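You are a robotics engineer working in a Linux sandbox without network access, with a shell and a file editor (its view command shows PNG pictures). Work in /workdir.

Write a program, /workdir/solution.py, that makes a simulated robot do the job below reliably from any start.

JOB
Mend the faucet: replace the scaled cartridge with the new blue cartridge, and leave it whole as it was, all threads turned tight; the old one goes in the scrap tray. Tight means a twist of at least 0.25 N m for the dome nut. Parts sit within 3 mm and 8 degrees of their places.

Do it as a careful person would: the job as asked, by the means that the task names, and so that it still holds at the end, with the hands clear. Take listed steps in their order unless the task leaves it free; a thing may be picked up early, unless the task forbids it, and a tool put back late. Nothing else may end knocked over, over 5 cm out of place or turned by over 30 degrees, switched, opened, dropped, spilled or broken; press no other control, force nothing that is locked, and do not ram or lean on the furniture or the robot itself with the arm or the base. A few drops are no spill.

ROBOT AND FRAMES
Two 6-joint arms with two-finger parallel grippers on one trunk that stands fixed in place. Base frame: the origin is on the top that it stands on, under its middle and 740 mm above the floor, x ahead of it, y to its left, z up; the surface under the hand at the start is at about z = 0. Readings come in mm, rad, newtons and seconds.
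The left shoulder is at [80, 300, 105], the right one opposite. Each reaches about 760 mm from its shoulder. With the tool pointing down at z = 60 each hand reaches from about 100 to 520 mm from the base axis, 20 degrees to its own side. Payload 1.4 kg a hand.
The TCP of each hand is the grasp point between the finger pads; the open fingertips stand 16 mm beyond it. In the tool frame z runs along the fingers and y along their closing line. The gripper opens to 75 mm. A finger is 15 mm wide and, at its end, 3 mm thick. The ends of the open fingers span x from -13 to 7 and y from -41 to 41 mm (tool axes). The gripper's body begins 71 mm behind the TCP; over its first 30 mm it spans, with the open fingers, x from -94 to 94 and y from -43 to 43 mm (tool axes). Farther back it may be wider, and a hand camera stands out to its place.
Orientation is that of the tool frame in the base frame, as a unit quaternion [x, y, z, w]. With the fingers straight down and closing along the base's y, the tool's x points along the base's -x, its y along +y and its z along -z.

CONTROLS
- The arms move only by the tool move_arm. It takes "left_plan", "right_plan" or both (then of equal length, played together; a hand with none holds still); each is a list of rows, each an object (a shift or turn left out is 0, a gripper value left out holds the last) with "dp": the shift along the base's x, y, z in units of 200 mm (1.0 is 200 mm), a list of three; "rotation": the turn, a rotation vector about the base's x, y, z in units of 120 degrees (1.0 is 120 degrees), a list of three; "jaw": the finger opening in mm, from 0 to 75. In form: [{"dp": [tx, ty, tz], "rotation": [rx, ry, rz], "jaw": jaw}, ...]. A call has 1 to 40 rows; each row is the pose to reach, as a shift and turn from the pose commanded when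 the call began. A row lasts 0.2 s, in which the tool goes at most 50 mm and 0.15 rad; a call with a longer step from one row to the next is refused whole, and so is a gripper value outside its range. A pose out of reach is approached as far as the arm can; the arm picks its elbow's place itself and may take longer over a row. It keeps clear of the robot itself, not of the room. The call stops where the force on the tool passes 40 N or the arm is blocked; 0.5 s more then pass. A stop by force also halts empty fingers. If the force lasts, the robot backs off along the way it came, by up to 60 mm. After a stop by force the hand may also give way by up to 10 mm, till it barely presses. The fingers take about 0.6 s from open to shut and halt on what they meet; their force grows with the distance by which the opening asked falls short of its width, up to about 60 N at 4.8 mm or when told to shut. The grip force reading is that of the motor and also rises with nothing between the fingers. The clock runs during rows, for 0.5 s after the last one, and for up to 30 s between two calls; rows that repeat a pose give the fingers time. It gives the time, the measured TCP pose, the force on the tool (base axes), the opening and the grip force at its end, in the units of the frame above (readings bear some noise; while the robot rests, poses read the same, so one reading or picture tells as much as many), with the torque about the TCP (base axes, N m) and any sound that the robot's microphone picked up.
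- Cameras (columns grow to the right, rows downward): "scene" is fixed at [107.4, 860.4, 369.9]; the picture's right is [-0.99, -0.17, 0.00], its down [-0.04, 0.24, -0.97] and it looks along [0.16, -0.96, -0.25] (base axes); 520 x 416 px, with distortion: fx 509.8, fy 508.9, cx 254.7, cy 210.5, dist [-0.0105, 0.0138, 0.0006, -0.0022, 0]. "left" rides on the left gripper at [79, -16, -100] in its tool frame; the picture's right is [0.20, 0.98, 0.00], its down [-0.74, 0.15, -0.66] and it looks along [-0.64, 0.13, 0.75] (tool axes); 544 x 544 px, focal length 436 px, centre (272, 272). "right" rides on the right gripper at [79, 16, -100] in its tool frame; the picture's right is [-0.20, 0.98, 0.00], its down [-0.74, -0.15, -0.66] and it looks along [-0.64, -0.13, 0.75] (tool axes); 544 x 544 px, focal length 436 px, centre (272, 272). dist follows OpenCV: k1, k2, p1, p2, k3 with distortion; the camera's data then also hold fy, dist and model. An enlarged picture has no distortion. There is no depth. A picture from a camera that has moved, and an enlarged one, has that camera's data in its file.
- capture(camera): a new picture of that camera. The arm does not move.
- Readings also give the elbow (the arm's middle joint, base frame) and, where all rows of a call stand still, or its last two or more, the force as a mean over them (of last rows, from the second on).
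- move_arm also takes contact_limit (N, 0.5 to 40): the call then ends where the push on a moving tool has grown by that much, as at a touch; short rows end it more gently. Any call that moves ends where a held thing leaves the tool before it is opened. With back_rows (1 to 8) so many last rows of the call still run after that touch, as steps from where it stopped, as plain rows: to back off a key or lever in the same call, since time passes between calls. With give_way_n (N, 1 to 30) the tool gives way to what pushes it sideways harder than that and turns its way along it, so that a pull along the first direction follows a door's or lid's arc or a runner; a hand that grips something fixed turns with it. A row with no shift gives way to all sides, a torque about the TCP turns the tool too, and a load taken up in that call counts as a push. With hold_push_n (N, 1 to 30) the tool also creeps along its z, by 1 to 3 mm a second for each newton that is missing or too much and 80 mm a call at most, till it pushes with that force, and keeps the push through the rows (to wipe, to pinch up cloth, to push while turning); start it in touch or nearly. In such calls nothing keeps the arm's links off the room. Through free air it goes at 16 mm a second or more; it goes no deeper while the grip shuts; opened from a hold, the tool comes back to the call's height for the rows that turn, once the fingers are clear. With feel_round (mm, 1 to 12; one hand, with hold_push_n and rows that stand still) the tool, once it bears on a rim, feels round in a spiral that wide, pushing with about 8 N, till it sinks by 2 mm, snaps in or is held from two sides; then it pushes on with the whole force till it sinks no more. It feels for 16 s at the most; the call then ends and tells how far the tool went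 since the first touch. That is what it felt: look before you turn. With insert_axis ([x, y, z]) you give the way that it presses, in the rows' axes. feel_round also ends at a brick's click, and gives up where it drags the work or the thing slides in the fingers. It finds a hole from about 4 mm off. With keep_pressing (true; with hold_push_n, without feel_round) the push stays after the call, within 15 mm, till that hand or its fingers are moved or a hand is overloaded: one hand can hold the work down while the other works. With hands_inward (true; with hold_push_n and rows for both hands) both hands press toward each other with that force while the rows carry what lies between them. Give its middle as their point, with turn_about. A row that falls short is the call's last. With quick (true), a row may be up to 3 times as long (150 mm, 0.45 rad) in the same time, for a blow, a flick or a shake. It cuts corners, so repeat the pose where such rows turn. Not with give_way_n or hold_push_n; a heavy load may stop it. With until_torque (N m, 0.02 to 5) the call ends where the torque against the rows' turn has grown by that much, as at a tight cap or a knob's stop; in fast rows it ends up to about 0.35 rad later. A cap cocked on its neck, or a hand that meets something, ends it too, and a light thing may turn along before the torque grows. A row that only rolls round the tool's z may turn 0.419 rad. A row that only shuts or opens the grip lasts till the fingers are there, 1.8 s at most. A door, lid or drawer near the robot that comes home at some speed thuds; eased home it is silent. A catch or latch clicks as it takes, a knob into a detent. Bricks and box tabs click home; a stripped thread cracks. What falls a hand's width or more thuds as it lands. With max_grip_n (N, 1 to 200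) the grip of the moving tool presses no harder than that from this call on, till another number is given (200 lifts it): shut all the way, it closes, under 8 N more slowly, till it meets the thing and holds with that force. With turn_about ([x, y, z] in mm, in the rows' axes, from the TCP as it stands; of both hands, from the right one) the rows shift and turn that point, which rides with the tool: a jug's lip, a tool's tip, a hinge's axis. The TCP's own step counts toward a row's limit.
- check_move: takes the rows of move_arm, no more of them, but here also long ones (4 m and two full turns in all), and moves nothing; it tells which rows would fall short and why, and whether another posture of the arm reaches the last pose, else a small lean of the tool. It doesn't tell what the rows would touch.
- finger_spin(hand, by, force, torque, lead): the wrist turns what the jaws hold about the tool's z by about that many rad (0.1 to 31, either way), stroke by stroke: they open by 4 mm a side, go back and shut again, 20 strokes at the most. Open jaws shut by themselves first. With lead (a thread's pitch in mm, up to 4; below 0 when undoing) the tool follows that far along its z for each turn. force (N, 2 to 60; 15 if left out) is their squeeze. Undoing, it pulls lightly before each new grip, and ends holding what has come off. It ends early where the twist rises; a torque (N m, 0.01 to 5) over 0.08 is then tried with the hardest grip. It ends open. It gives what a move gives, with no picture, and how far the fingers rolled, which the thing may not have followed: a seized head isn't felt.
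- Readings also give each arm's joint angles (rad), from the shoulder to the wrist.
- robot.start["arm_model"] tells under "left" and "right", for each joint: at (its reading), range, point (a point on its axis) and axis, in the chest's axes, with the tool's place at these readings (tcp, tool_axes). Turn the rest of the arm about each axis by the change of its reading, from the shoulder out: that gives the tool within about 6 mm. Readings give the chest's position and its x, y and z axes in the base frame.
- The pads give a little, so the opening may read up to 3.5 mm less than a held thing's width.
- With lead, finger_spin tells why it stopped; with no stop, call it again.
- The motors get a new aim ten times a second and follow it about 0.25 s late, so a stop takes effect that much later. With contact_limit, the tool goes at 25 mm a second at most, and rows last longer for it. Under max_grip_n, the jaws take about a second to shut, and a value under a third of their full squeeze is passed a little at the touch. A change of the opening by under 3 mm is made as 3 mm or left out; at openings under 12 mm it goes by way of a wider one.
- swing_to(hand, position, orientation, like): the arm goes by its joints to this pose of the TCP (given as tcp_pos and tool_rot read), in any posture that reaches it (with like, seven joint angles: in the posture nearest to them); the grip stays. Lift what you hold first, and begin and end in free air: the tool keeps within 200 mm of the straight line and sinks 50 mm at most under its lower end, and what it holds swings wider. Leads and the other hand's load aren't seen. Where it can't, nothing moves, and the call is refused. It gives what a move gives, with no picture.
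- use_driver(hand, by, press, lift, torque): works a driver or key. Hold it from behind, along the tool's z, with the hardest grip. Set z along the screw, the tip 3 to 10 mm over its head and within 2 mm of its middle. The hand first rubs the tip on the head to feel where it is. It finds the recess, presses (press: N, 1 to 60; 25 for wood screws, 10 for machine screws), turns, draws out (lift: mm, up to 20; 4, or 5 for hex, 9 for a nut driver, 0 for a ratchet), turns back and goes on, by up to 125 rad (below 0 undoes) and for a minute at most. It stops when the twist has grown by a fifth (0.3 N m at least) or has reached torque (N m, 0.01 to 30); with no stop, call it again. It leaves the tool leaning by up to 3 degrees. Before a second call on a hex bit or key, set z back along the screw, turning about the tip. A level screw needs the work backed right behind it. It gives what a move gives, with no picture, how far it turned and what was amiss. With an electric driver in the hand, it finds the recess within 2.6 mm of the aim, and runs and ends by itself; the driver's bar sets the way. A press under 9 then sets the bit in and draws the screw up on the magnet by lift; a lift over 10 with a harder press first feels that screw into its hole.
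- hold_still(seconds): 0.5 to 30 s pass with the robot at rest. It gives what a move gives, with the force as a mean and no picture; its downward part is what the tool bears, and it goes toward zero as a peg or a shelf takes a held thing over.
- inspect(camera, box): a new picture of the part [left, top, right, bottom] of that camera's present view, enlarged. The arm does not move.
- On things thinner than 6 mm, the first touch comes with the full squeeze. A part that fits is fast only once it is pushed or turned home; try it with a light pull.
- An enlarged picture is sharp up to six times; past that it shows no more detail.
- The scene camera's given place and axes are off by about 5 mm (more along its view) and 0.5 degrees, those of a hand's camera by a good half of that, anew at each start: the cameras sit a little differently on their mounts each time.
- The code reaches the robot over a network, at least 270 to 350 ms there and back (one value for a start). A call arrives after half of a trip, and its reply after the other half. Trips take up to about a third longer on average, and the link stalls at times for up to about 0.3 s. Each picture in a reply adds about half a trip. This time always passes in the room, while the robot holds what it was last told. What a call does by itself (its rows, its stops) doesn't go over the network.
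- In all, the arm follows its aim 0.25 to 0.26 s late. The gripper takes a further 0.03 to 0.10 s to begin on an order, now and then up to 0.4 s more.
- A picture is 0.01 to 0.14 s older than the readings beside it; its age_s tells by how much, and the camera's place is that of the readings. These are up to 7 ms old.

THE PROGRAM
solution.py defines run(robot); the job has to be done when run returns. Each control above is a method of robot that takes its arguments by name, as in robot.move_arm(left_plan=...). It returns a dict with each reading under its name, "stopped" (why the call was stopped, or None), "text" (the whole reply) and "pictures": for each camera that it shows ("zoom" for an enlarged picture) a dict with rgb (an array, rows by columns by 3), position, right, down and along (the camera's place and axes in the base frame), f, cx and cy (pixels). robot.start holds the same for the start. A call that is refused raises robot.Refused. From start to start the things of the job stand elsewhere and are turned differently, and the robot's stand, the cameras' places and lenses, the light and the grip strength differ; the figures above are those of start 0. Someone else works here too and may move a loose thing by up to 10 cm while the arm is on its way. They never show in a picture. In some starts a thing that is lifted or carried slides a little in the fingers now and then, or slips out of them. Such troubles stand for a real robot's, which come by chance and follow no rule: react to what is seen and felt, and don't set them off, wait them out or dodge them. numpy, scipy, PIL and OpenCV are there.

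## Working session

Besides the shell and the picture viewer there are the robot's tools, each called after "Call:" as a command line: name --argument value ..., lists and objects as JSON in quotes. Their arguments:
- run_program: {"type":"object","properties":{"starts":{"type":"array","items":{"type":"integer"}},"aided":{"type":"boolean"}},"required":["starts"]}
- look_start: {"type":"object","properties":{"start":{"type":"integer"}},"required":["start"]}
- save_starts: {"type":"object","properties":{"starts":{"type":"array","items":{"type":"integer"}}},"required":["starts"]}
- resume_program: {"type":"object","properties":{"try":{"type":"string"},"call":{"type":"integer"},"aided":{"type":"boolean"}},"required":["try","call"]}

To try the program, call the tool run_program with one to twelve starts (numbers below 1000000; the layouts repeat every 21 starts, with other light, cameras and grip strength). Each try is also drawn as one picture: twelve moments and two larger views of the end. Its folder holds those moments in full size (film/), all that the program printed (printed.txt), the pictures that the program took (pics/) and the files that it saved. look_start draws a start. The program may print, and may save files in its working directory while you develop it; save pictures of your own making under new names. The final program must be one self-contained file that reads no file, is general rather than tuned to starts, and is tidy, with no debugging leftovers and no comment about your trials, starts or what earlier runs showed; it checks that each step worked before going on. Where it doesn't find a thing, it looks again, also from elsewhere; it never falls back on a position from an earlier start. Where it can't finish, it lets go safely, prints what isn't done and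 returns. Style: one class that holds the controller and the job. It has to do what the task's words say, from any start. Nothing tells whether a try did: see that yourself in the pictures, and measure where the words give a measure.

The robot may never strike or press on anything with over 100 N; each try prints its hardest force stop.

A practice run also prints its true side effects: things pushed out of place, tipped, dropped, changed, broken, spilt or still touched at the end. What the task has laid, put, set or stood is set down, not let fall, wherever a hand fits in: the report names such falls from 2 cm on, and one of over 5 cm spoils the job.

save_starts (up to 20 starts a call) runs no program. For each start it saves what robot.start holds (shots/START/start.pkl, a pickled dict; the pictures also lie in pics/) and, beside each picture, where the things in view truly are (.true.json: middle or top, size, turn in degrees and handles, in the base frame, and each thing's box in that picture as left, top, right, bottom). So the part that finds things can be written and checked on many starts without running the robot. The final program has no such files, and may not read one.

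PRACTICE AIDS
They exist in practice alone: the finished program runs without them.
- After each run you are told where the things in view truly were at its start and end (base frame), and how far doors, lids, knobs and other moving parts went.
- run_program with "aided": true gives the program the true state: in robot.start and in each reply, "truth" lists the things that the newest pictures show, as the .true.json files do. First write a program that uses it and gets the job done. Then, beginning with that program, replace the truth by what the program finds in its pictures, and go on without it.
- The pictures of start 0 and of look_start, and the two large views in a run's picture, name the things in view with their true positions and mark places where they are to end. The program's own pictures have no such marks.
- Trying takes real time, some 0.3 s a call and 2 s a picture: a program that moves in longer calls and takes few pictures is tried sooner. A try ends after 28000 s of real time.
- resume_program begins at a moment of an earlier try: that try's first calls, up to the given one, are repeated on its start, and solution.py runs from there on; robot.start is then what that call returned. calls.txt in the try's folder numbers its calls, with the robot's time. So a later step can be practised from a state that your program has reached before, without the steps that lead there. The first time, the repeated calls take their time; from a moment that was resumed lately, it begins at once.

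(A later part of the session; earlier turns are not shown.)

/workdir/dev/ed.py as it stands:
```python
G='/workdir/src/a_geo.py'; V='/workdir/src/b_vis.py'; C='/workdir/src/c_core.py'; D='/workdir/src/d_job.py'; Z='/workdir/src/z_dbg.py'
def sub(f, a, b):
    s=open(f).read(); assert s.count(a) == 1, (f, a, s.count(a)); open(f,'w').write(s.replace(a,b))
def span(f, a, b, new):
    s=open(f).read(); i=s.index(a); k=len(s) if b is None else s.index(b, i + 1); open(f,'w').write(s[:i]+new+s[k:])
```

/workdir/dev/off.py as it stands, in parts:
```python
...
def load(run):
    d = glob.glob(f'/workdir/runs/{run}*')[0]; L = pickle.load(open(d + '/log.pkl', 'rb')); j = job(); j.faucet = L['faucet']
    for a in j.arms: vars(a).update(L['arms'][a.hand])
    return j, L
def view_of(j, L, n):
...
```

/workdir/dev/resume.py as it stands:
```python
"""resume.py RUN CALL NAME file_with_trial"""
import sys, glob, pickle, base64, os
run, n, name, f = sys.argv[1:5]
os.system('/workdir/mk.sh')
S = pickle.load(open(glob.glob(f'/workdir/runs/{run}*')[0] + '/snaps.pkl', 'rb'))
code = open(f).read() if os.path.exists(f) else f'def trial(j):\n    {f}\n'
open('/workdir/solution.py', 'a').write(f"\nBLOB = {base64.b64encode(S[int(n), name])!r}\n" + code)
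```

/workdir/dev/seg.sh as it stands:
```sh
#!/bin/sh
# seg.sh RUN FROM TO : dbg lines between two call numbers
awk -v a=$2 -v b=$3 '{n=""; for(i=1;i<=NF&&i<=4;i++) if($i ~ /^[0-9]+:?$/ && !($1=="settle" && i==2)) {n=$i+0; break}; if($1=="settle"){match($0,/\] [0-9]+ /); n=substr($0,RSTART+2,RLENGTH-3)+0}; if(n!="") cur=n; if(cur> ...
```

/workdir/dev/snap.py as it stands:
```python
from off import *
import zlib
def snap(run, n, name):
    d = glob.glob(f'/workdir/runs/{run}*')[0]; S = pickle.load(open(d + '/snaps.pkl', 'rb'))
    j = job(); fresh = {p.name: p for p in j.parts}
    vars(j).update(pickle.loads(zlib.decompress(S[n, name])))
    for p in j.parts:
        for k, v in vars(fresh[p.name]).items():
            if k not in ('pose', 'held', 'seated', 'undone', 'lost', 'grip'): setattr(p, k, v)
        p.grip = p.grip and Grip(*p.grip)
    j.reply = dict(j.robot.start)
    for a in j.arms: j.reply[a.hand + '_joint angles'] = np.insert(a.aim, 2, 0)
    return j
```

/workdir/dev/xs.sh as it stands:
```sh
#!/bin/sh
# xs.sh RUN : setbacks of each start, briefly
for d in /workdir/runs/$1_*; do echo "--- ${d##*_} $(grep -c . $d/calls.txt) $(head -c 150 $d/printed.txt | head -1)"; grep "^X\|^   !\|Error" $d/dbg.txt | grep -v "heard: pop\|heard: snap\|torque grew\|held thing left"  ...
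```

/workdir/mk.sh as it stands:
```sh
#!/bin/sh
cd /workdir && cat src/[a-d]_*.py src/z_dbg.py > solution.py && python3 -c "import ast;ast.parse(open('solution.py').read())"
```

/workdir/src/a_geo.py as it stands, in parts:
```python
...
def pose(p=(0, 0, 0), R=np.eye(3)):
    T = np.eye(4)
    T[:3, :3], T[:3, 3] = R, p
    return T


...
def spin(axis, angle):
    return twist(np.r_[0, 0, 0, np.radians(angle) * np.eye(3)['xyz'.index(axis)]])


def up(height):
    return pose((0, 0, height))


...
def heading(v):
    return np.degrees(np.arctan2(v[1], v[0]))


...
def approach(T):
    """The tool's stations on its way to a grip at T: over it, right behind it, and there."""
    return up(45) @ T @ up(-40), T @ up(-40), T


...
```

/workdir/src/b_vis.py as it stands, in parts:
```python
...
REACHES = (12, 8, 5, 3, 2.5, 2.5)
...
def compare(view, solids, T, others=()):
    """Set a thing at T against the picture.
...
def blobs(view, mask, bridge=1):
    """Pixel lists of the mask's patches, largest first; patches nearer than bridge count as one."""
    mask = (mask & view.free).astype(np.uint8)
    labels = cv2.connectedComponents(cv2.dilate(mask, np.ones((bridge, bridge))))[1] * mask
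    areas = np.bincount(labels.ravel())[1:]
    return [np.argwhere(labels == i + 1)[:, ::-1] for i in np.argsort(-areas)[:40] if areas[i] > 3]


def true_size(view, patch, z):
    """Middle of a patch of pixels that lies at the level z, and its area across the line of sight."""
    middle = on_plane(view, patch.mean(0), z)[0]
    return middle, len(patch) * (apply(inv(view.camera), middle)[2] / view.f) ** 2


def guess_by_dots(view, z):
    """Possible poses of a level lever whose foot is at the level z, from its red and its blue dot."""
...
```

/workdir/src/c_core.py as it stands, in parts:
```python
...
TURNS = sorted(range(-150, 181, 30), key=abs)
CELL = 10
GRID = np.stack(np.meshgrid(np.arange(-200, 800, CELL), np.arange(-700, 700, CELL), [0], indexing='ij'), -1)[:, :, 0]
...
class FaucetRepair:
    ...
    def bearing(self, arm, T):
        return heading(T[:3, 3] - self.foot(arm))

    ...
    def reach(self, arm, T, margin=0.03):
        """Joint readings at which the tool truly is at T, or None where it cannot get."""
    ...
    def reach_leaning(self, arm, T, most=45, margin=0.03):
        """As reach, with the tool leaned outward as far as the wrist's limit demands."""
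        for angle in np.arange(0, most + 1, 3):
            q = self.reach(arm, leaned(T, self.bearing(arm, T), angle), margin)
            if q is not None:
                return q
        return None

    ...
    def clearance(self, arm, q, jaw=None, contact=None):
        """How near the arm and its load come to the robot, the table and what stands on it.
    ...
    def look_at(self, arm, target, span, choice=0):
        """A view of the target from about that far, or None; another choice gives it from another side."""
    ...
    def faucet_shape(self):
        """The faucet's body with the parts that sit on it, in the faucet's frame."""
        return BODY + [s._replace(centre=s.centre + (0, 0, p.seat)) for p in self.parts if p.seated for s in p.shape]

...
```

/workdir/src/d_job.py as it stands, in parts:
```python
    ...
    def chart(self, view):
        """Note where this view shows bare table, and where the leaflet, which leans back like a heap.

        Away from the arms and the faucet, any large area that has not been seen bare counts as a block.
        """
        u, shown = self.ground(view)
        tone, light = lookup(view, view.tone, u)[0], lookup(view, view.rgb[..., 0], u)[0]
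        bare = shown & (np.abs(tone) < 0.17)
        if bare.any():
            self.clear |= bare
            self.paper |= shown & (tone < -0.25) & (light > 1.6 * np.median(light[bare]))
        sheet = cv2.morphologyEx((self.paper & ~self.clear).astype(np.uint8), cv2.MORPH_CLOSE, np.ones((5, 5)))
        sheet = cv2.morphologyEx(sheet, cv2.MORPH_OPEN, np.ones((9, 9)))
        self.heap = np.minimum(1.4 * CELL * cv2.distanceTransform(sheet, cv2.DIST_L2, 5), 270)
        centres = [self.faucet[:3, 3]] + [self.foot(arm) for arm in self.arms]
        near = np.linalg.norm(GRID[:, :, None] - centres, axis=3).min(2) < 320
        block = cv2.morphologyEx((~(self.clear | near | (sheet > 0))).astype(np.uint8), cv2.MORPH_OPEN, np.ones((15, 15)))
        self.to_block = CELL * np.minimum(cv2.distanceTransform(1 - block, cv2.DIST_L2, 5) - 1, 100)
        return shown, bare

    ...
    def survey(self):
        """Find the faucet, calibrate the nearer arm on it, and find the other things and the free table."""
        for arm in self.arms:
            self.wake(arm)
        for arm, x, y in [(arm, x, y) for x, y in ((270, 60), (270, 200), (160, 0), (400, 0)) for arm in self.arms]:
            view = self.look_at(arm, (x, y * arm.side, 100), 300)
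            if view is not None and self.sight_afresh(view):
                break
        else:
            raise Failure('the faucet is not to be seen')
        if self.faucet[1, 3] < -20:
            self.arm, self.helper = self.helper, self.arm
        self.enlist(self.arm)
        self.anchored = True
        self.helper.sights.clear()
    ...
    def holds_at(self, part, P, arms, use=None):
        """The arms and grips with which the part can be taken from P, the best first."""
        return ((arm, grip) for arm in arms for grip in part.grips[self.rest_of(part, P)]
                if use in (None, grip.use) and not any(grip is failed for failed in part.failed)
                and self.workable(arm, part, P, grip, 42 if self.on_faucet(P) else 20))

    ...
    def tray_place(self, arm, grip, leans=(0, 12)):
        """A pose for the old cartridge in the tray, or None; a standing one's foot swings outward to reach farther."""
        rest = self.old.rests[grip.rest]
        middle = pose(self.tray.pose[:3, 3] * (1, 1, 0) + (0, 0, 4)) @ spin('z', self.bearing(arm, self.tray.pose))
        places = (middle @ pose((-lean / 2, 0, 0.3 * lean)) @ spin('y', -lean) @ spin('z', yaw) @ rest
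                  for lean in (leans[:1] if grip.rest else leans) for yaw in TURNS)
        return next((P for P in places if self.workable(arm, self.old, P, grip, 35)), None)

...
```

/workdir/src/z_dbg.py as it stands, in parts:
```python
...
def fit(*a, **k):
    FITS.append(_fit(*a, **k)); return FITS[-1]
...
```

```bash
cd /workdir/dev && cat > t14.py <<'E'
from snap import *
import time
j = snap('050_start37', 198, 'relay'); p = j.old
print(p.pose[:3].round(2).tolist(), j.tray.pose[:3,3], len(p.failed))
L, R = j.arms
for arm in j.arms:
    hs = list(j.holds_at(p, p.pose, [arm])); print(arm.hand, len(hs), [(g.use, g.width, j.tray_place(arm, g) is not None) for _, g in hs][:12])
for g in [g for _, g in j.holds_at(p, p.pose, [R])][:3]:
    middle = pose(j.tray.pose[:3, 3] * (1, 1, 0) + (0, 0, 4)) @ spin('z', j.bearing(R, j.tray.pose))
    for yaw in TURNS[:5]:
        above, behind, T = approach(middle @ spin('z', yaw) @ p.rests[1] @ g.pose)
        qs = [j.reach(R, T, .06), j.reach(R, up(35) @ T, .04), j.reach_leaning(R, behind, 30), j.reach_leaning(R, above)]
        print(g.use, yaw, [None if q is None else round(j.clearance(R, q, g.opening, contact=p)) for q in qs])
E
python t14.py
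```

```text
[[-0.0, -0.55, -0.83, 280.07], [0.0, -0.83, 0.55, -43.7], [-1.0, 0.0, 0.0, 17.5]] [ 291.8 -153.6    3.3] 0
left 15 [('turn', 34.5, False), ('shift', 34.5, False), ('shift', 34.5, False), ('shift', 34.5, False), ('shift', 34.5, False), ('shift', 34.5, False), ('turn', 34.5, False), ('shift', 34.5, False), ('shift', 34.5, False), ('shift', 34.5, False), ('shift', 34.5, False), ('shift', 34.5, False)]
right 35 [('turn', 34.5, False), ('shift', 34.5, False), ('shift', 34.5, False), ('shift', 34.5, False), ('shift', 34.5, False), ('shift', 34.5, False), ('shift', 34.5, False), ('shift', 34.5, False), ('shift', 34.5, False), ('shift', 34.5, False), ('shift', 34.5, False), ('shift', 34.5, False)]
turn 0 [None, None, None, None]
turn -30 [None, None, None, None]
turn 30 [None, None, None, None]
turn -60 [None, None, None, None]
turn 60 [None, None, None, None]
shift 0 [-37, -16, -7, 20]
shift -30 [-33, -12, 0, 27]
shift 30 [-44, -23, -10, 17]
shift -60 [-26, -5, 11, 38]
shift 60 [-33, -12, -20, 7]
shift 0 [None, None, None, None]
shift -30 [None, None, None, None]
shift 30 [None, None, None, None]
shift -60 [-28, -7, -4, 23]
shift 60 [-33, -12, -9, 18]
```

```bash
cd /workdir/dev && cat >> t14.py <<'E'
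c = ((j.tray.pose[:2,3] - GRID[0,0,:2]) / CELL).round().astype(int)
print(j.heap[c[0]-8:c[0]+14:2, c[1]-10:c[1]+11:2].round().astype(int))
E
python t14.py | tail -11
```

```text
[[ 0  0  0  0  0  0  0  0  0  0  0]
 [ 0  0  0  0  0  0  0  0  0  0  0]
 [ 0  0 14 14 14 14 14 14  0  0  0]
 [ 0  0 28 42 42 42 42 14  0  0  0]
 [ 0  0 28 56 70 70 42 14  0  0  0]
 [ 0  0 28 56 84 70 42 14  0  0  0]
 [ 0  0 28 56 81 59 31 14  0  0  0]
 [ 0  0 28 56 56 45 20  0  0  0  0]
 [ 0  0 28 28 28 28 14  0  0  0  0]
 [ 0  0  0  0  0  0  0  0  0  0  0]
 [ 0  0  0 14 14 14 14 14  0  0  0]]
```

```bash
cd /workdir/dev && cat > e.py <<'E'
from ed import *
sub(D, "self.paper |= shown & (tone < -0.25) & (light", "self.paper |= shown & (tone < -0.25) & (tone > -1) & (light")
E
python e.py; cd ..; python dev/resume.py 048_start24 150 recover "j.recover(); j.persist(j.remove_nut)"
```

```text
(no output)
```

Call:
resume_program --try "048_start24" --call 150 --aided true

```text
start 24: the program ran to its end; ended at 805 s after 97 calls; force stops 0; side effects: none; picture: runs/051_start24/film.png
truly, at the start (base frame, mm): blue cartridge middle [443.0, 210.0, 33.0], turned 93.0 degrees; dome nut middle [315.0, 100.0, 108.0], turned -90.0 degrees; lever handle middle [282.0, 100.0, 138.0], turned -90.0 degrees; scrap tray middle [248.0, -200.0, 15.0], turned -76.0 degrees; leaflet middle [600.0, -29.0, 133.0], turned -85.0 degrees; pen pot middle [710.0, -450.0, 49.0], turned -90.0 degrees; tool box middle [700.0, 590.0, 62.0], turned -90.0 degrees
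truly, at the end (base frame, mm): blue cartridge middle [443.0, 210.0, 33.0], turned 93.0 degrees; dome nut middle [207.0, -44.0, 13.0], turned -109.0 degrees; scaled cartridge middle [313.0, 101.0, 111.0], turned -92.0 degrees; scrap tray middle [248.0, -200.0, 15.0], turned -76.0 degrees; leaflet middle [600.0, -29.0, 133.0], turned -85.0 degrees
truly, parts that move: tool box lid turns from 0 (shut) to 105 (open) degrees: -0 at the start, -0 to -0 on the way, -0 at the end
END 247 804.3
```

```bash
cd /workdir/dev && ./seg.sh 051_start24 150 250 | grep -v "^ spot.*False" | cut -c1-165 | head -48
```

```text
> recover 150 t=407.7
 spot 154 dome nut True [(113, 0.47, 0, 0.1, 3947), (112, 0.46, 0, 0.1, 3941)] (([323.6, 98.7, 115.2]), 0, 'err [-0.1 -0.4 -2. ] tilt 10/25')
 spot 156 dome nut True [(79, 0.46, 0, 0.2, 2483), (77, 0.4, 0, 0.13, 3300)] (([328.2, 89.4, 108.4]), 0, 'err [ -0.6 -3.2 -10.7] tilt 33/25')
> remove_nut 156 t=426.3
 spot 170 dome nut True [(113, 0.52, 0, 0.11, 2321), (110, 0.52, 0, 0.14, 2263)] (([323.6, 100.1, 114.3]), 0, 'err [-0.2 0.9 -2.9] tilt 10/25')
 spot 181 dome nut True [(113, 0.55, 0, 0.11, 4306), (106, 0.51, 0, 0.1, 4311)] (([321.9, 98.4, 113.3]), 0, 'err [-0.8 -0.2 -3.8] tilt 7/25')
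 spot 183 dome nut True [(85, 0.43, 0, 0.15, 3895), (53, 0.28, 0, 0.15, 3848)] (([324.7, 99.6, 114.7]), 0, 'err [ 1. -0.6 -2.7] tilt 14/25')
> relay 183 t=544.6 dome nut
 grip 186 l dome nut rest 0 turn w48.5 o70 slant 31 to -63 at [324.7 99.6 114.7]
> pick_up 186 t=561.3 dome nut
 there 188 dome nut False 23 0.13 m0.22 err [ 1. -0.6 -2.7] tilt 14/25
X pick_up 188: Setback('the dome nut is not where it was')
> recover 188 t=569.2
 spot 192 dome nut True [(56, 0.59, 1, 0.07, 713), (53, 0.53, 1, 0.07, 701)] (([569.8, 176.4, 24.5]), 1, 'err [ 253.8 86.9 -105.5] tilt 90/25')
 spot 200 dome nut True [(100, 0.46, 0, 0.19, 1112), (91, 0.43, 0, 0.18, 1042)] (([324.5, 101.8, 113.6]), 0, 'err [-2.2 2.8 -4.1] tilt 18/25')
 spot 204 dome nut True [(125, 0.44, 0, 0.16, 1994), (87, 0.36, 0, 0.16, 2387)] (([324.7, 99.4, 112.8]), 0, 'err [-2.2 1.3 -4.8] tilt 17/25')
 spot 211 dome nut True [(109, 0.51, 0, 0.14, 2411), (105, 0.5, 0, 0.12, 2389)] (([322.7, 99. , 115.1]), 0, 'err [-0.8 -0.1 -2.1] tilt 9/25')
 spot 215 dome nut True [(113, 0.63, 0, 0.06, 4096), (47, 0.22, 0, 0.16, 1526)] (([322.1, 102. , 117. ]), 0, 'err [ 0.7 1.3 -0.7] tilt 18/25')
 spot 217 dome nut True [(114, 0.56, 0, 0.14, 3196), (72, 0.37, 0, 0.13, 3248)] (([318.1, 103.5, 119.9]), 0, 'err [-1. 2.5 1.5] tilt 26/25')
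> remove_nut 217 t=709.9
 spot 219 dome nut True [(89, 0.5, 0, 0.14, 3017), (80, 0.41, 0, 0.15, 3178)] (([319.5, 104.8, 120.2]), 0, 'err [0.4 3.6 1.8] tilt 26/25')
 spot 227 dome nut True [(165, 0.71, 0, 0.08, 3901), (83, 0.35, 0, 0.16, 2482)] (([320.1, 100.1, 117.8]), 0, 'err [ 0.4 -0.1 -0. ] tilt 21/25')
 spot 229 dome nut True [(104, 0.58, 0, 0.13, 3610), (72, 0.34, 0, 0.12, 3512)] (([318.4, 104. , 120.2]), 0, 'err [-0.8 3. 1.9] tilt 26/25')
> relay 229 t=762.6 dome nut
 grip 231 l dome nut rest 0 turn w48.5 o70 slant 19 to -8 at [318.4 104. 120.2]
> pick_up 231 t=770.6 dome nut
 there 233 dome nut True 73 0.40 m0.18 err [-0.8 3. 1.9] tilt 26/25
 there 235 dome nut True 37 0.46 m0.13 err [-0.8 3. 1.9] tilt 26/25
 settle 0 [-0.5 0.7 -0.2] 236 l tool [ -2.1 5.6 138.2] yaw 135 tilt 160.7 F [ 1. -0.3 1.7] tz -0.02 w 70.0 g 0.2
 gauge 238 dome nut True [] [0. 0. 0. 0. 0. 0.] err [-2.7 2.1 1.9] tilt 26/25
> set_down 239 t=789.1
 gauge 241 dome nut True [] [0. 0. 0. 0. 0. 0.] err [-3.1 3.6 2.4] yaw -48 tilt 1/1
 go 243 l load [-107.9 -143.7 1.9] yaw -66 tilt 1.3 F [-1.4 1.6 3.3] tz -0.04 w 47.9 g 55.2 | true [-107. -144. 1.] yaw -19 tilt 2 
```

```bash
cd /workdir && ./mk.sh && cat mk.sh && cat dev/sum.py | head -30
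```

```text
#!/bin/sh
cd /workdir && cat src/[a-d]_*.py src/z_dbg.py > solution.py && python3 -c "import ast;ast.parse(open('solution.py').read())"
import sys, glob, re
for d in sorted(glob.glob(f'/workdir/runs/{sys.argv[1]}*')):
    out = []; pecks = 0
    for l in open(d + '/dbg.txt'):
        m = re.match(r'> (\w+) (\d+)', l)
        if m and m[1] in ('remove_lever', 'remove_nut', 'scrap_old', 'insert_new', 'refit_nut', 'refit_lever', 'relay', 'hook_on', 'tighten', 'enter', 'give_up', 'inspect_work'): out.append({'remove_lever': 'L-', 'remove_nut': 'N-', 'scrap_old': 'O', 'insert_new': 'C', 'refit_nut': 'N+', 'refit_lever': 'L+', 'hook_on': 'h', 'tighten': 't', 'enter': 'e'}.get(m[1], m[1]) + m[2])
        if l.startswith('X'): out.append('\n     ' + re.sub(r'(Setback|Failure)', lambda m: m[1][0], l.strip())[:110] + '\n    ')
        if l.startswith('   !') and ('force' in l or 'blocked' in l or 'crack' in l or 'thud' in l or 'short' in l): out.append('{' + l.strip()[2:100] + '}')
    print(d.split('/')[-1], ' '.join(out), '|', open(d + '/printed.txt').read().strip()[-100:])
```

Call:
run_program --starts '[50,51,52,53,54,55,56,57,58,59,60,61]' --aided true

```text
start 50: the program ran to its end; ended at 827 s after 306 calls; force stops 0; side effects: none; picture: runs/052_start50/film.png
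truly, at the start (base frame, mm): blue cartridge middle [287.0, 241.0, 33.0], turned -37.0 degrees; dome nut middle [315.0, 100.0, 108.0], turned -90.0 degrees; lever handle middle [282.0, 100.0, 138.0], turned -90.0 degrees; scrap top [233.0, -204.0, 4.0], turned -123.0 degrees; scrap tray middle [233.0, -204.0, 15.0], turned -123.0 degrees; leaflet middle [604.0, -13.0, 133.0], turned -95.0 degrees; pen pot middle [710.0, -450.0, 49.0], turned -90.0 degrees; tool box lid middle [699.0, 590.0, 167.0], turned to -0.0 degrees (shut 0.0, open 105.0); tool box middle [700.0, 590.0, 62.0], turned -90.0 degrees
truly, at the end (base frame, mm): dome nut middle [315.0, 100.0, 108.0], turned -103.0 degrees; lever handle middle [282.0, 100.0, 138.0], turned -90.0 degrees; scaled cartridge middle [235.0, -210.0, 37.0], turned -158.0 degrees; scrap top [233.0, -204.0, 4.0], turned -123.0 degrees; scrap tray middle [233.0, -204.0, 15.0], turned -123.0 degrees
truly, parts that move: tool box lid turns from 0 (shut) to 105 (open) degrees: -0 at the start, -0 to -0 on the way, -0 at the end
The faucet is mended.
END 306 827.2

start 51: the program ran to its end; ended at 1056 s after 397 calls; force stops 0; side effects: none; picture: runs/052_start51/film.png
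truly, at the start (base frame, mm): blue cartridge middle [-2.0, 88.0, 33.0], turned -154.0 degrees; dome nut middle [215.0, -50.0, 108.0], turned -90.0 degrees; lever handle middle [182.0, -50.0, 138.0], turned -90.0 degrees; scrap top [217.0, -230.0, 4.0], turned -70.0 degrees; scrap tray middle [217.0, -230.0, 15.0], turned -70.0 degrees; leaflet middle [466.0, -174.0, 133.0], turned -89.0 degrees; tool box lid middle [599.0, 440.0, 167.0], turned to -0.0 degrees (shut 0.0, open 105.0); tool box middle [600.0, 440.0, 62.0], turned -90.0 degrees; pen pot middle [610.0, -600.0, 49.0], turned -90.0 degrees
truly, at the end (base frame, mm): blue cartridge middle [213.0, -50.0, 111.0], turned -91.0 degrees; dome nut middle [215.0, -50.0, 108.0], turned -120.0 degrees; lever handle middle [182.0, -50.0, 138.0], turned -90.0 degrees; scaled cartridge middle [213.0, -231.0, 37.0], turned -97.0 degrees; scrap top [217.0, -230.0, 4.0], turned -70.0 degrees; scrap tray middle [217.0, -230.0, 15.0], turned -70.0 degrees
truly, parts that move: tool box lid turns from 0 (shut) to 105 (open) degrees: -0 at the start, -0 to -0 on the way, -0 at the end
The faucet is mended.
END 397 1055.7

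start 52: the program ran to its end; ended at 802 s after 310 calls; force stops 0; side effects: none; picture: runs/052_start52/film.png
truly, at the start (base frame, mm): blue cartridge middle [190.0, 56.0, 33.0], turned 179.0 degrees; dome nut middle [315.0, 100.0, 108.0], turned -90.0 degrees; lever handle middle [282.0, 100.0, 138.0], turned -90.0 degrees; scrap top [316.0, -235.0, 4.0], turned -73.0 degrees; scrap tray middle [316.0, -235.0, 15.0], turned -73.0 degrees; leaflet middle [600.0, 18.0, 133.0], turned -78.0 degrees; pen pot middle [710.0, -450.0, 49.0], turned -90.0 degrees; tool box middle [700.0, 590.0, 62.0], turned -90.0 degrees
truly, at the end (base frame, mm): dome nut middle [315.0, 100.0, 108.0], turned -101.0 degrees; lever handle middle [282.0, 100.0, 138.0], turned -90.0 degrees; scaled cartridge middle [318.0, -235.0, 37.0], turned -155.0 degrees; scrap top [316.0, -235.0, 4.0], turned -73.0 degrees; scrap tray middle [316.0, -235.0, 15.0], turned -73.0 degrees
truly, parts that move: tool box lid turns from 0 (shut) to 105 (open) degrees: -0 at the start, -0 to -0 on the way, -0 at the end
The faucet is mended.
END 310 802.2

start 53: the program ran to its end; ended at 699 s after 278 calls; force stops 0; side effects: none; picture: runs/052_start53/film.png
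truly, at the start (base frame, mm): blue cartridge middle [282.0, -17.0, 33.0], turned 15.0 degrees; dome nut middle [215.0, 50.0, 108.0], turned -90.0 degrees; lever handle middle [182.0, 50.0, 138.0], turned -90.0 degrees; scrap top [211.0, -151.0, 4.0], turned -57.0 degrees; scrap tray middle [211.0, -151.0, 15.0], turned -57.0 degrees; leaflet middle [481.0, 2.0, 133.0], turned -104.0 degrees; tool box lid middle [600.0, 541.0, 167.0], turned to -0.0 degrees (shut 0.0, open 105.0); tool box middle [601.0, 541.0, 62.0], turned -90.0 degrees
truly, at the end (base frame, mm): dome nut middle [215.0, 50.0, 108.0], turned -96.0 degrees; lever handle middle [182.0, 50.0, 138.0], turned -90.0 degrees; scaled cartridge middle [210.0, -148.0, 37.0], turned -163.0 degrees; scrap top [211.0, -151.0, 4.0], turned -57.0 degrees; scrap tray middle [211.0, -151.0, 15.0], turned -57.0 degrees; tool box lid middle [600.0, 541.0, 167.0], turned to -0.0 degrees (shut 0.0, open 105.0)
truly, parts that move: tool box lid turns from 0 (shut) to 105 (open) degrees: -0 at the start, -0 to -0 on the way, -0 at the end
The faucet is mended.
END 278 698.9

start 54: the program ran to its end; ended at 780 s after 297 calls; force stops 0; side effects: none; picture: runs/052_start54/film.png
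truly, at the start (base frame, mm): blue cartridge middle [298.0, 259.0, 33.0], turned -63.0 degrees; dome nut middle [315.0, 100.0, 108.0], turned -90.0 degrees; lever handle middle [282.0, 100.0, 138.0], turned -90.0 degrees; scrap tray middle [199.0, -228.0, 15.0], turned -63.0 degrees; leaflet middle [587.0, 13.0, 133.0], turned -105.0 degrees; pen pot middle [710.0, -450.0, 49.0], turned -90.0 degrees; tool box lid middle [699.0, 590.0, 167.0], turned to -0.0 degrees (shut 0.0, open 105.0); tool box middle [700.0, 590.0, 62.0], turned -90.0 degrees
truly, at the end (base frame, mm): dome nut middle [315.0, 100.0, 108.0], turned -98.0 degrees; lever handle middle [282.0, 100.0, 138.0], turned -90.0 degrees; scaled cartridge middle [197.0, -227.0, 37.0], turned -165.0 degrees; scrap tray middle [199.0, -228.0, 15.0], turned -63.0 degrees
truly, parts that move: tool box lid turns from 0 (shut) to 105 (open) degrees: -0 at the start, -0 to -0 on the way, -0 at the end
The faucet is mended.
END 297 780.3

start 55: the program ran to its end; ended at 866 s after 348 calls; force stops 0; side effects: none; picture: runs/052_start55/film.png
truly, at the start (base frame, mm): blue cartridge middle [274.0, 331.0, 33.0], turned 149.0 degrees; dome nut middle [265.0, 150.0, 108.0], turned -90.0 degrees; lever handle middle [232.0, 150.0, 138.0], turned -90.0 degrees; scrap top [179.0, -115.0, 4.0], turned -79.0 degrees; leaflet middle [492.0, 73.0, 133.0], turned -97.0 degrees; pen pot middle [660.0, -400.0, 49.0], turned -90.0 degrees; scrap tray middle [179.0, -115.0, 15.0], turned -79.0 degrees; tool box middle [650.0, 640.0, 62.0], turned -90.0 degrees
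truly, at the end (base frame, mm): dome nut middle [265.0, 150.0, 108.0], turned -98.0 degrees; lever handle middle [232.0, 150.0, 138.0], turned -90.0 degrees; scaled cartridge middle [177.0, -111.0, 37.0], turned -165.0 degrees; scrap top [179.0, -115.0, 4.0], turned -79.0 degrees
truly, parts that move: tool box lid turns from 0 (shut) to 105 (open) degrees: -0 at the start, -0 to -0 on the way, -0 at the end
The faucet is mended.
END 348 865.9

start 56: the program ran to its end; ended at 986 s after 353 calls; force stops 0; side effects: none; picture: runs/052_start56/film.png
truly, at the start (base frame, mm): blue cartridge middle [272.0, 202.0, 33.0], turned -168.0 degrees; dome nut middle [315.0, 100.0, 108.0], turned -90.0 degrees; lever handle middle [282.0, 100.0, 138.0], turned -90.0 degrees; scrap top [187.0, -179.0, 4.0], turned -70.0 degrees; scrap tray middle [187.0, -179.0, 15.0], turned -70.0 degrees; leaflet middle [634.0, 138.0, 133.0], turned -108.0 degrees; pen pot middle [710.0, -450.0, 49.0], turned -90.0 degrees; tool box lid middle [699.0, 590.0, 167.0], turned to -0.0 degrees (shut 0.0, open 105.0); tool box middle [700.0, 590.0, 62.0], turned -90.0 degrees
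truly, at the end (base frame, mm): dome nut middle [315.0, 100.0, 108.0], turned -113.0 degrees; lever handle middle [282.0, 100.0, 138.0], turned -90.0 degrees; scaled cartridge middle [189.0, -187.0, 20.0], turned 13.0 degrees; scrap top [187.0, -179.0, 4.0], turned -70.0 degrees; scrap tray middle [187.0, -179.0, 15.0], turned -70.0 degrees
truly, parts that move: tool box lid turns from 0 (shut) to 105 (open) degrees: -0 at the start, -0 to -0 on the way, -0 at the end
The faucet is mended.
END 353 985.4

start 57: the program ran to its end; ended at 755 s after 299 calls; force stops 0; side effects: none; picture: runs/052_start57/film.png
truly, at the start (base frame, mm): blue cartridge middle [318.0, 233.0, 33.0], turned 138.0 degrees; dome nut middle [315.0, 100.0, 108.0], turned -90.0 degrees; lever handle middle [282.0, 100.0, 138.0], turned -90.0 degrees; scrap top [205.0, -168.0, 4.0], turned -72.0 degrees; scrap tray middle [205.0, -168.0, 15.0], turned -72.0 degrees; leaflet middle [592.0, 118.0, 133.0], turned -83.0 degrees; pen pot middle [710.0, -450.0, 49.0], turned -90.0 degrees; tool box lid middle [699.0, 590.0, 167.0], turned to -0.0 degrees (shut 0.0, open 105.0); tool box middle [700.0, 590.0, 62.0], turned -90.0 degrees
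truly, at the end (base frame, mm): dome nut middle [315.0, 100.0, 108.0], turned -102.0 degrees; lever handle middle [282.0, 100.0, 138.0], turned -90.0 degrees; scaled cartridge middle [200.0, -166.0, 37.0], turned -165.0 degrees; scrap top [205.0, -168.0, 4.0], turned -72.0 degrees; scrap tray middle [205.0, -168.0, 15.0], turned -72.0 degrees
truly, parts that move: tool box lid turns from 0 (shut) to 105 (open) degrees: -0 at the start, -0 to -0 on the way, -0 at the end
The faucet is mended.
END 299 754.7

start 58: the program ran to its end; ended at 66 s after 23 calls; force stops 0; side effects: none; picture: runs/052_start58/film.png
truly, at the start (base frame, mm): blue cartridge middle [200.0, 150.0, 33.0], turned 148.0 degrees; dome nut middle [315.0, 100.0, 108.0], turned -90.0 degrees; lever handle middle [282.0, 100.0, 138.0], turned -90.0 degrees; scrap top [289.0, -152.0, 4.0], turned -75.0 degrees; scrap tray middle [289.0, -152.0, 15.0], turned -75.0 degrees; leaflet middle [535.0, -11.0, 133.0], turned -110.0 degrees; pen pot middle [710.0, -450.0, 49.0], turned -90.0 degrees; tool box lid middle [699.0, 590.0, 167.0], turned to -0.0 degrees (shut 0.0, open 105.0); tool box middle [700.0, 590.0, 62.0], turned -90.0 degrees
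truly, at the end (base frame, mm): blue cartridge middle [200.0, 150.0, 33.0], turned 148.0 degrees; dome nut middle [315.0, 100.0, 108.0], turned -90.0 degrees; lever handle middle [282.0, 100.0, 138.0], turned -90.0 degrees; scrap top [289.0, -152.0, 4.0], turned -75.0 degrees; scrap tray middle [289.0, -152.0, 15.0], turned -75.0 degrees
truly, parts that move: tool box lid turns from 0 (shut) to 105 (open) degrees: -0 at the start, -0 to -0 on the way, -0 at the end
Stopped, because the faucet is not to be seen. Not done: find the things; pull the lever off; unscrew the dome nut; put the old cartridge in the scrap tray; put the new cartridge in; screw the dome nut on tight; press the lever on; check the scrap tray.
END 23 65.5

start 59: the program ran to its end; ended at 853 s after 347 calls; force stops 0; side effects: none; picture: runs/052_start59/film.png
truly, at the start (base frame, mm): blue cartridge middle [222.0, 249.0, 33.0], turned 128.0 degrees; dome nut middle [315.0, 150.0, 108.0], turned -90.0 degrees; lever handle middle [282.0, 150.0, 138.0], turned -90.0 degrees; scrap top [324.0, -155.0, 4.0], turned -55.0 degrees; scrap tray middle [324.0, -155.0, 15.0], turned -55.0 degrees; leaflet middle [650.0, 169.0, 133.0], turned -88.0 degrees; pen pot middle [710.0, -400.0, 49.0], turned -90.0 degrees
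truly, at the end (base frame, mm): dome nut middle [315.0, 150.0, 108.0], turned -92.0 degrees; lever handle middle [282.0, 150.0, 138.0], turned -90.0 degrees; scaled cartridge middle [319.0, -155.0, 37.0], turned -143.0 degrees; scrap top [324.0, -155.0, 4.0], turned -55.0 degrees
truly, parts that move: tool box lid turns from 0 (shut) to 105 (open) degrees: -0 at the start, -0 to -0 on the way, -0 at the end
The faucet is mended.
END 347 852.5

start 60: the program ran to its end; ended at 742 s after 297 calls; force stops 0; side effects: none; picture: runs/052_start60/film.png
truly, at the start (base frame, mm): blue cartridge middle [311.0, 222.0, 33.0], turned -149.0 degrees; dome nut middle [315.0, 100.0, 108.0], turned -90.0 degrees; lever handle middle [282.0, 100.0, 138.0], turned -90.0 degrees; scrap tray middle [194.0, -120.0, 15.0], turned -60.0 degrees; leaflet middle [599.0, 50.0, 133.0], turned -94.0 degrees; pen pot middle [710.0, -450.0, 49.0], turned -90.0 degrees; tool box lid middle [699.0, 590.0, 167.0], turned to -0.0 degrees (shut 0.0, open 105.0); tool box middle [700.0, 590.0, 62.0], turned -90.0 degrees
truly, at the end (base frame, mm): dome nut middle [315.0, 100.0, 108.0], turned -121.0 degrees; lever handle middle [282.0, 100.0, 138.0], turned -90.0 degrees; scaled cartridge middle [196.0, -115.0, 37.0], turned -163.0 degrees; scrap top [194.0, -120.0, 4.0], turned -60.0 degrees; scrap tray middle [194.0, -120.0, 15.0], turned -60.0 degrees
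truly, parts that move: tool box lid turns from 0 (shut) to 105 (open) degrees: -0 at the start, -0 to -0 on the way, -0 at the end
The faucet is mended.
END 297 741.9

start 61: the program ran to its end; ended at 669 s after 266 calls; force stops 0; side effects: none; picture: runs/052_start61/film.png
truly, at the start (base frame, mm): blue cartridge middle [217.0, 182.0, 33.0], turned -9.0 degrees; dome nut middle [315.0, 100.0, 108.0], turned -90.0 degrees; lever handle middle [282.0, 100.0, 138.0], turned -90.0 degrees; scrap top [175.0, -68.0, 4.0], turned -129.0 degrees; leaflet middle [629.0, 114.0, 133.0], turned -97.0 degrees; scrap tray middle [175.0, -68.0, 15.0], turned -129.0 degrees; pen pot middle [710.0, -450.0, 49.0], turned -90.0 degrees; tool box lid middle [699.0, 590.0, 167.0], turned to -0.0 degrees (shut 0.0, open 105.0); tool box middle [700.0, 590.0, 62.0], turned -90.0 degrees
truly, at the end (base frame, mm): dome nut middle [315.0, 100.0, 108.0], turned -100.0 degrees; lever handle middle [282.0, 100.0, 138.0], turned -90.0 degrees; scaled cartridge middle [173.0, -67.0, 37.0], turned -165.0 degrees; scrap top [175.0, -68.0, 4.0], turned -129.0 degrees
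truly, parts that move: tool box lid turns from 0 (shut) to 105 (open) degrees: -0 at the start, -0 to -0 on the way, -0 at the end
The faucet is mended.
END 266 669.1
```

```bash
cd /workdir/dev && ./xs.sh 052 110; cat ../runs/052_start58/dbg.txt | cut -c1-150 | head -20; python -c "
from off import *
j,L=load('052_start58'); print([v['n'] for v in L['views']])"; cat pics.py
```

```text
--- start50 306 The faucet is mended.
X pick_up 149: ('the new cartridge is not where it was')
--- start51 397 The faucet is mended.
X pick_up 273: ('the dome nut slipped')
--- start52 310 The faucet is mended.
--- start53 278 The faucet is mended.
--- start54 297 The faucet is mended.
--- start55 348 The faucet is mended.
 ! 227 ["left hand out of reach, approached as far as the arm can: row 1 (row 1: the arm can't take that pose 
X grip_nut 242: ('the hand does not get to its place')
 ! 269 ["left hand out of reach, approached as far as the arm can: row 1 (row 1: the arm can't take that pose 
--- start56 353 The faucet is mended.
X unscrew 102: ('the dome nut slipped')
X scrap_old 148: ('the old cartridge slipped')
 ! 338 ['left hand out of reach, approached as far as the arm can: row 14 (row 14: the arm would meet the othe
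 ! 340 ['left hand out of reach, approached as far as the arm can: row 1 (row 1: the arm would meet the other 
X locate 340: ('the arm was stopped on its way: out of reach')
 ! 342 ['left hand out of reach, approached as far as the arm can: row 2 (row 2: the arm would meet the other 
--- start57 299 The faucet is mended.
--- start58 23 Stopped, because the faucet is not to be seen. Not done: find the things; pull the lever off; unscrew the dome nut; put the old cartridge in the scrap
X survey 20: Failure('the faucet is not to be seen')
--- start59 347 The faucet is mended.
X pick_up 183: ('the new cartridge is not where it was')
--- start60 297 The faucet is mended.
X pick_up 141: ('the new cartridge is not where it was')
--- start61 266 The faucet is mended.
> survey 0 t=0.0
X survey 20: Failure('the faucet is not to be seen')
[6, 8, 10, 12, 14, 16, 18, 20]
"""pics.py RUN n1 n2 ... : contact sheet of logged views with the true place of a part ringed"""
from off import *
j, L = load(sys.argv[1]); ims = []
ns = [int(a) for a in sys.argv[2:]]
for r in L['views']:
    if (ns[0] <= r['n'] <= ns[1] if len(ns) == 2 else r['n'] in ns) and len(ims) < 12:
        im = np.ascontiguousarray(np.clip(cv2.imdecode(r['rgb'], 1)[..., ::-1] * 1.4, 0, 255).astype(np.uint8))
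        cv2.putText(im, str(r['n']), (5, 30), 0, 1, (0, 255, 255), 2); ims.append(cv2.resize(im, (320, 320) if len(ns) == 2 or len(ns) > 3 else (420, 420), interpolation=cv2.INTER_AREA))
k = 4 if len(ims) > 3 else len(ims)
ims += [0 * ims[0]] * (-len(ims) % k)
cv2.imwrite('/tmp/p.png', np.vstack([np.hstack(ims[i:i + k]) for i in range(0, len(ims), k)]))
```

```bash
cd /workdir/dev && python pics.py 052_start58 6 8 10; cat > t14.py <<'E'
from off import *
j, L = load('052_start58')
for r in L['views'][:4]:
    v = view_of(j, L, r['n']); j.faucet = None
    gs = [T @ up(-125) for T in guess_by_dots(v, 125)]
    print(r['n'], r['hand'], len(gs), [(len(p), true_size(v, p, 151.5)[0].round(), round(true_size(v, p, 151.5)[1])) for p in blobs(v, v.tone < -1.0)][:8])
    sh = j.faucet_shape(); gs.sort(key=lambda T: -compare(v, sh, T).gain)
    for T in gs[:3]:
        f = fit(v, sh, T, [15]*3 + [.1]*3, [], REACHES); print('   ', T[:3,3], round(heading(T[:3,0])), round(compare(v, sh, T).gain), f.count, round(f.share, 2))
E
python t14.py
```

```text
6 left 0 [(17, array([390., 129., 152.]), 10)]
8 right 0 [(16970, array([221., -96., 152.]), 4751), (37, array([ 525., -132.,  152.]), 37), (9, array([362., -86., 152.]), 5), (4, array([452.,  11., 152.]), 2)]
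10 left 5 [(74, array([191., 153., 152.]), 8), (57, array([372., 148., 152.]), 11)]
    [187.1 149.1   0. ] -96 -17742 17 0.08
    [187.6 148.7   0. ] -88 -17994 21 0.1
    [188.9 148.    0. ] -72 -18607 19 0.08
12 right 0 [(18589, array([ 248., -152.,  152.]), 2360)]
```

View /tmp/p.png

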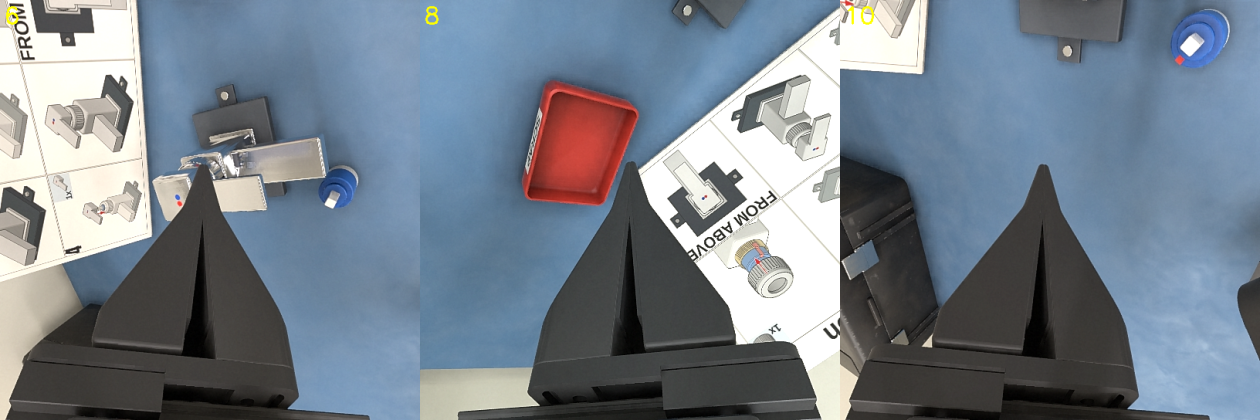

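```bash
cd /workdir/dev && cat > e.py <<'E'
from ed import *
sub(D, """        for arm, x, y in [(arm, x, y) for x, y in ((270, 60), (270, 200), (160, 0), (400, 0)) for arm in self.arms]:
            view = self.look_at(arm, (x, y * arm.side, 100), 300)
""", """        spots = (270, 60), (310, 130), (190, 20), (250, 220), (390, 20)
        for choice, (x, y), arm in product(range(3), spots, self.arms):
            view = self.look_at(arm, (x, y * arm.side, 100), 300, choice)
""")
E
python e.py; ./seg.sh 052_start55 222 275 | cut -c1-230 | head -40; ./seg.sh 052_start56 330 360 | cut -c1-260
```

```text
 go 222 l tool [ -4.2 -2.3 122.3] yaw -125 tilt 179.3 F [ 1. -2. 1.] tz -0.06 w 69.6 g 0.1 | true [ 0. 0. 99.] yaw -174 tilt 0 
 settle 1 [-1.5 -1.2 0.9] 224 l tool [ -2.6 -2.9 122.1] yaw -125 tilt 179.5 F [-0.2 -0.5 1.3] tz 0.02 w 69.6 g 0.0
 go 226 l tool [ 2.2 2.8 121.3] yaw 53 tilt 179.7 F [ 1.8 -1.3 4.4] tz 0.11 w 47.8 g 55.6 | true [ 0. 0. 98.] yaw 6 tilt 0 {'push': 3, 'until_torque': 0.45} 
 ! 227 ["left hand out of reach, approached as far as the arm can: row 1 (row 1: the arm can't take that pose from this posture; short by 0"] [(69.7, 0.1), (0.0, 40.9)]
 go 228 l tool [-12.2 -0.9 116.2] yaw -125 tilt 179.2 F [ 2.4 -1.7 1.7] tz -0.04 w 69.7 g 0.3 | true [ 0. 0. 98.] yaw 14 tilt 0 
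X grip_nut 242: Setback('the hand does not get to its place')
> recover 242 t=599.9
> refit_nut 244 t=603.3
 sight 248 l True 251 0.53 [-0.3 -0.8 0.3 0.4 0.4 -0.2]
 go 250 l tool [ -3. -3.4 122.4] yaw -125 tilt 179.2 F [ 0.5 -1.7 1.7] tz -0.05 w 69.7 g 0.0 
 sight 251 l True 180 0.46 [-0.8 0.4 1.1 -0.6 0.4 0.5]
 go 252 l tool [ 0.7 2.5 122.1] yaw 52 tilt 179.5 F [ 2. -1.6 0.7] tz 0.03 w 69.7 g 0.1 
 sight 253 l True 209 0.48 [-0. -0.4 0.9 0.5 -0.1 -0.4]
> tighten 253 t=626.6
 go 254 l tool [ -3.3 -2.9 121.3] yaw -125 tilt 179.1 F [ 0.3 -2. 0.5] tz -0.05 w 69.7 g 0.1 | true [ 0. 0. 98.] yaw 15 tilt 0 
 go 256 l tool [ 2.5 2.8 119.7] yaw 52 tilt 179.7 F [ 0.8 -1.7 4.5] tz 0.06 w 48.1 g 56.2 | true [ 0. 0. 98.] yaw -169 tilt 0 {'push': 3, 'until_torque': 0.45} 
 go 258 l tool [ -3.5 -2.1 120.3] yaw -125 tilt 179.5 F [ 1.8 -0.8 1. ] tz -0.01 w 70.1 g 0.1 | true [ 0. 0. 98.] yaw -170 tilt 0 
 go 260 l tool [ 2. 2.3 119.7] yaw 52 tilt 179.8 F [ 1.5 -1.5 5.5] tz 0.08 w 47.6 g 56.1 | true [ 0. 0. 97.] yaw 7 tilt 0 {'push': 3, 'until_torque': 0.45} 
 go 262 l tool [ -3.7 -1.7 119.3] yaw -125 tilt 179.2 F [ 2.2 -1.2 1.1] tz -0.05 w 69.6 g 0.0 | true [ 0. 0. 97.] yaw 7 tilt 0 
 go 264 l tool [ 2. 2.4 118.3] yaw 52 tilt 179.9 F [ 2.2 -1.6 5.6] tz 0.07 w 47.6 g 56.4 | true [ 0. 0. 96.] yaw -175 tilt 0 {'push': 3, 'until_torque': 0.45} 
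 go 266 l tool [ -2.3 -2.5 119.2] yaw -125 tilt 179.4 F [ 2.1 -1. 0.8] tz 0.02 w 69.6 g 0.0 | true [ 0. 0. 96.] yaw -175 tilt 0 
 go 268 l tool [ 2. 2.9 117.6] yaw 53 tilt 179.9 F [ 3.6 -1.4 5.6] tz 0.16 w 47.8 g 55.5 | true [ 0. 0. 95.] yaw 5 tilt 0 {'push': 3, 'until_torque': 0.45} 
 ! 269 ["left hand out of reach, approached as far as the arm can: row 1 (row 1: the arm can't take that pose from this posture; short by 0"] [(69.7, 0.0), (0.0, 41.7)]
 go 270 l tool [-11.8 -0.5 112.4] yaw -125 tilt 179.2 F [ 1.2 -1.8 1.1] tz -0.03 w 69.7 g 0.0 | true [ 0. 0. 95.] yaw 5 tilt 0 
 settle 2 [0.1 0.1 0.5] 330 l load [ 0.1 0.1 148. ] yaw -0 tilt 0.1 F [ 1.1 -1.5 0.2] tz 0.04 w 43.8 g 50.2 | true [ 0. 2. 143.5] yaw 0 tilt 3
 go 331 l load [ 1.1 0.2 131.7] yaw -0 tilt 0.1 F [ 2.3 -1.8 -0.2] tz 0.00 w 43.8 g 50.2 | true [ 0. 1. 126.5] yaw 0 tilt 3 
 go 332 l load [ -0.9 -1.6 127.4] yaw -1 tilt 0.6 F [ 0.3 -0.7 9.1] tz 0.05 w 43.8 g 50.4 | true [ -1. 0. 123.5] yaw 0 tilt 3 {'push': 8} 
 ! 333 ['heard: snap'] [(43.8, 49.9), (56.8, 0.1)]
 go 333 l load [ -1.3 -1.1 125.2] yaw -1 tilt 0.4 F [-2.4 -0.2 15.5] tz 0.04 w 43.8 g 49.9 | true [ -1. 0. 123.5] yaw 0 tilt 2 {'push': 18} 
 sight 337 l True 142 0.93 [ 1.3 1. -1.1 0.2 0.1 0.3]
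 home 337 lever True 158 0.93 [ 0.9 0.2 -0.5 -0.2 -0.1 0.2] err [0. 0. 0.5] yaw 0 tilt 0/0
> scrap_old 337 t=939.9
 ! 338 ['left hand out of reach, approached as far as the arm can: row 14 (row 14: the arm would meet the other arm; short by 4.0 mm and 0.'] [(65.8, 0.2), (56.8, 0.0)]
 ! 340 ['left hand out of reach, approached as far as the arm can: row 1 (row 1: the arm would meet the other arm; short by 4.0 mm and 0.01'] [(65.8, 0.1), (56.8, 0.0)]
X locate 340: Setback('the arm was stopped on its way: out of reach')
> recover 340 t=947.7
 ! 342 ['left hand out of reach, approached as far as the arm can: row 2 (row 2: the arm would meet the other arm; short by 5.0 mm and 0.01'] [(69.8, 0.1), (56.8, 0.1)]
> scrap_old 342 t=950.5
 spot 345 scrap tray True [(139, 0.75, 0, 0.09, 25630), (139, 0.75, 0, 0.09, 25724)] (([ 186.8, -180.2, -1.4]), 0, 'err [-1.9 -0.7 -1.4] yaw -180 tilt 1/0')
 spot 347 old cartridge True [(160, 0.81, 1, 0.12, 5085), (160, 0.81, 1, 0.12, 5093)] (([ 179.4, -157.3, 23.3]), 1, 'err [-3.9 -2. 4.4] tilt 91/90')
 spot 349 old cartridge True [(147, 0.84, 1, 0.07, 5688), (147, 0.83, 1, 0.07, 5668)] (([ 180.6, -158.4, 17.5]), 1, 'err [-3.3 -3.2 -1. ] tilt 90/90')
```

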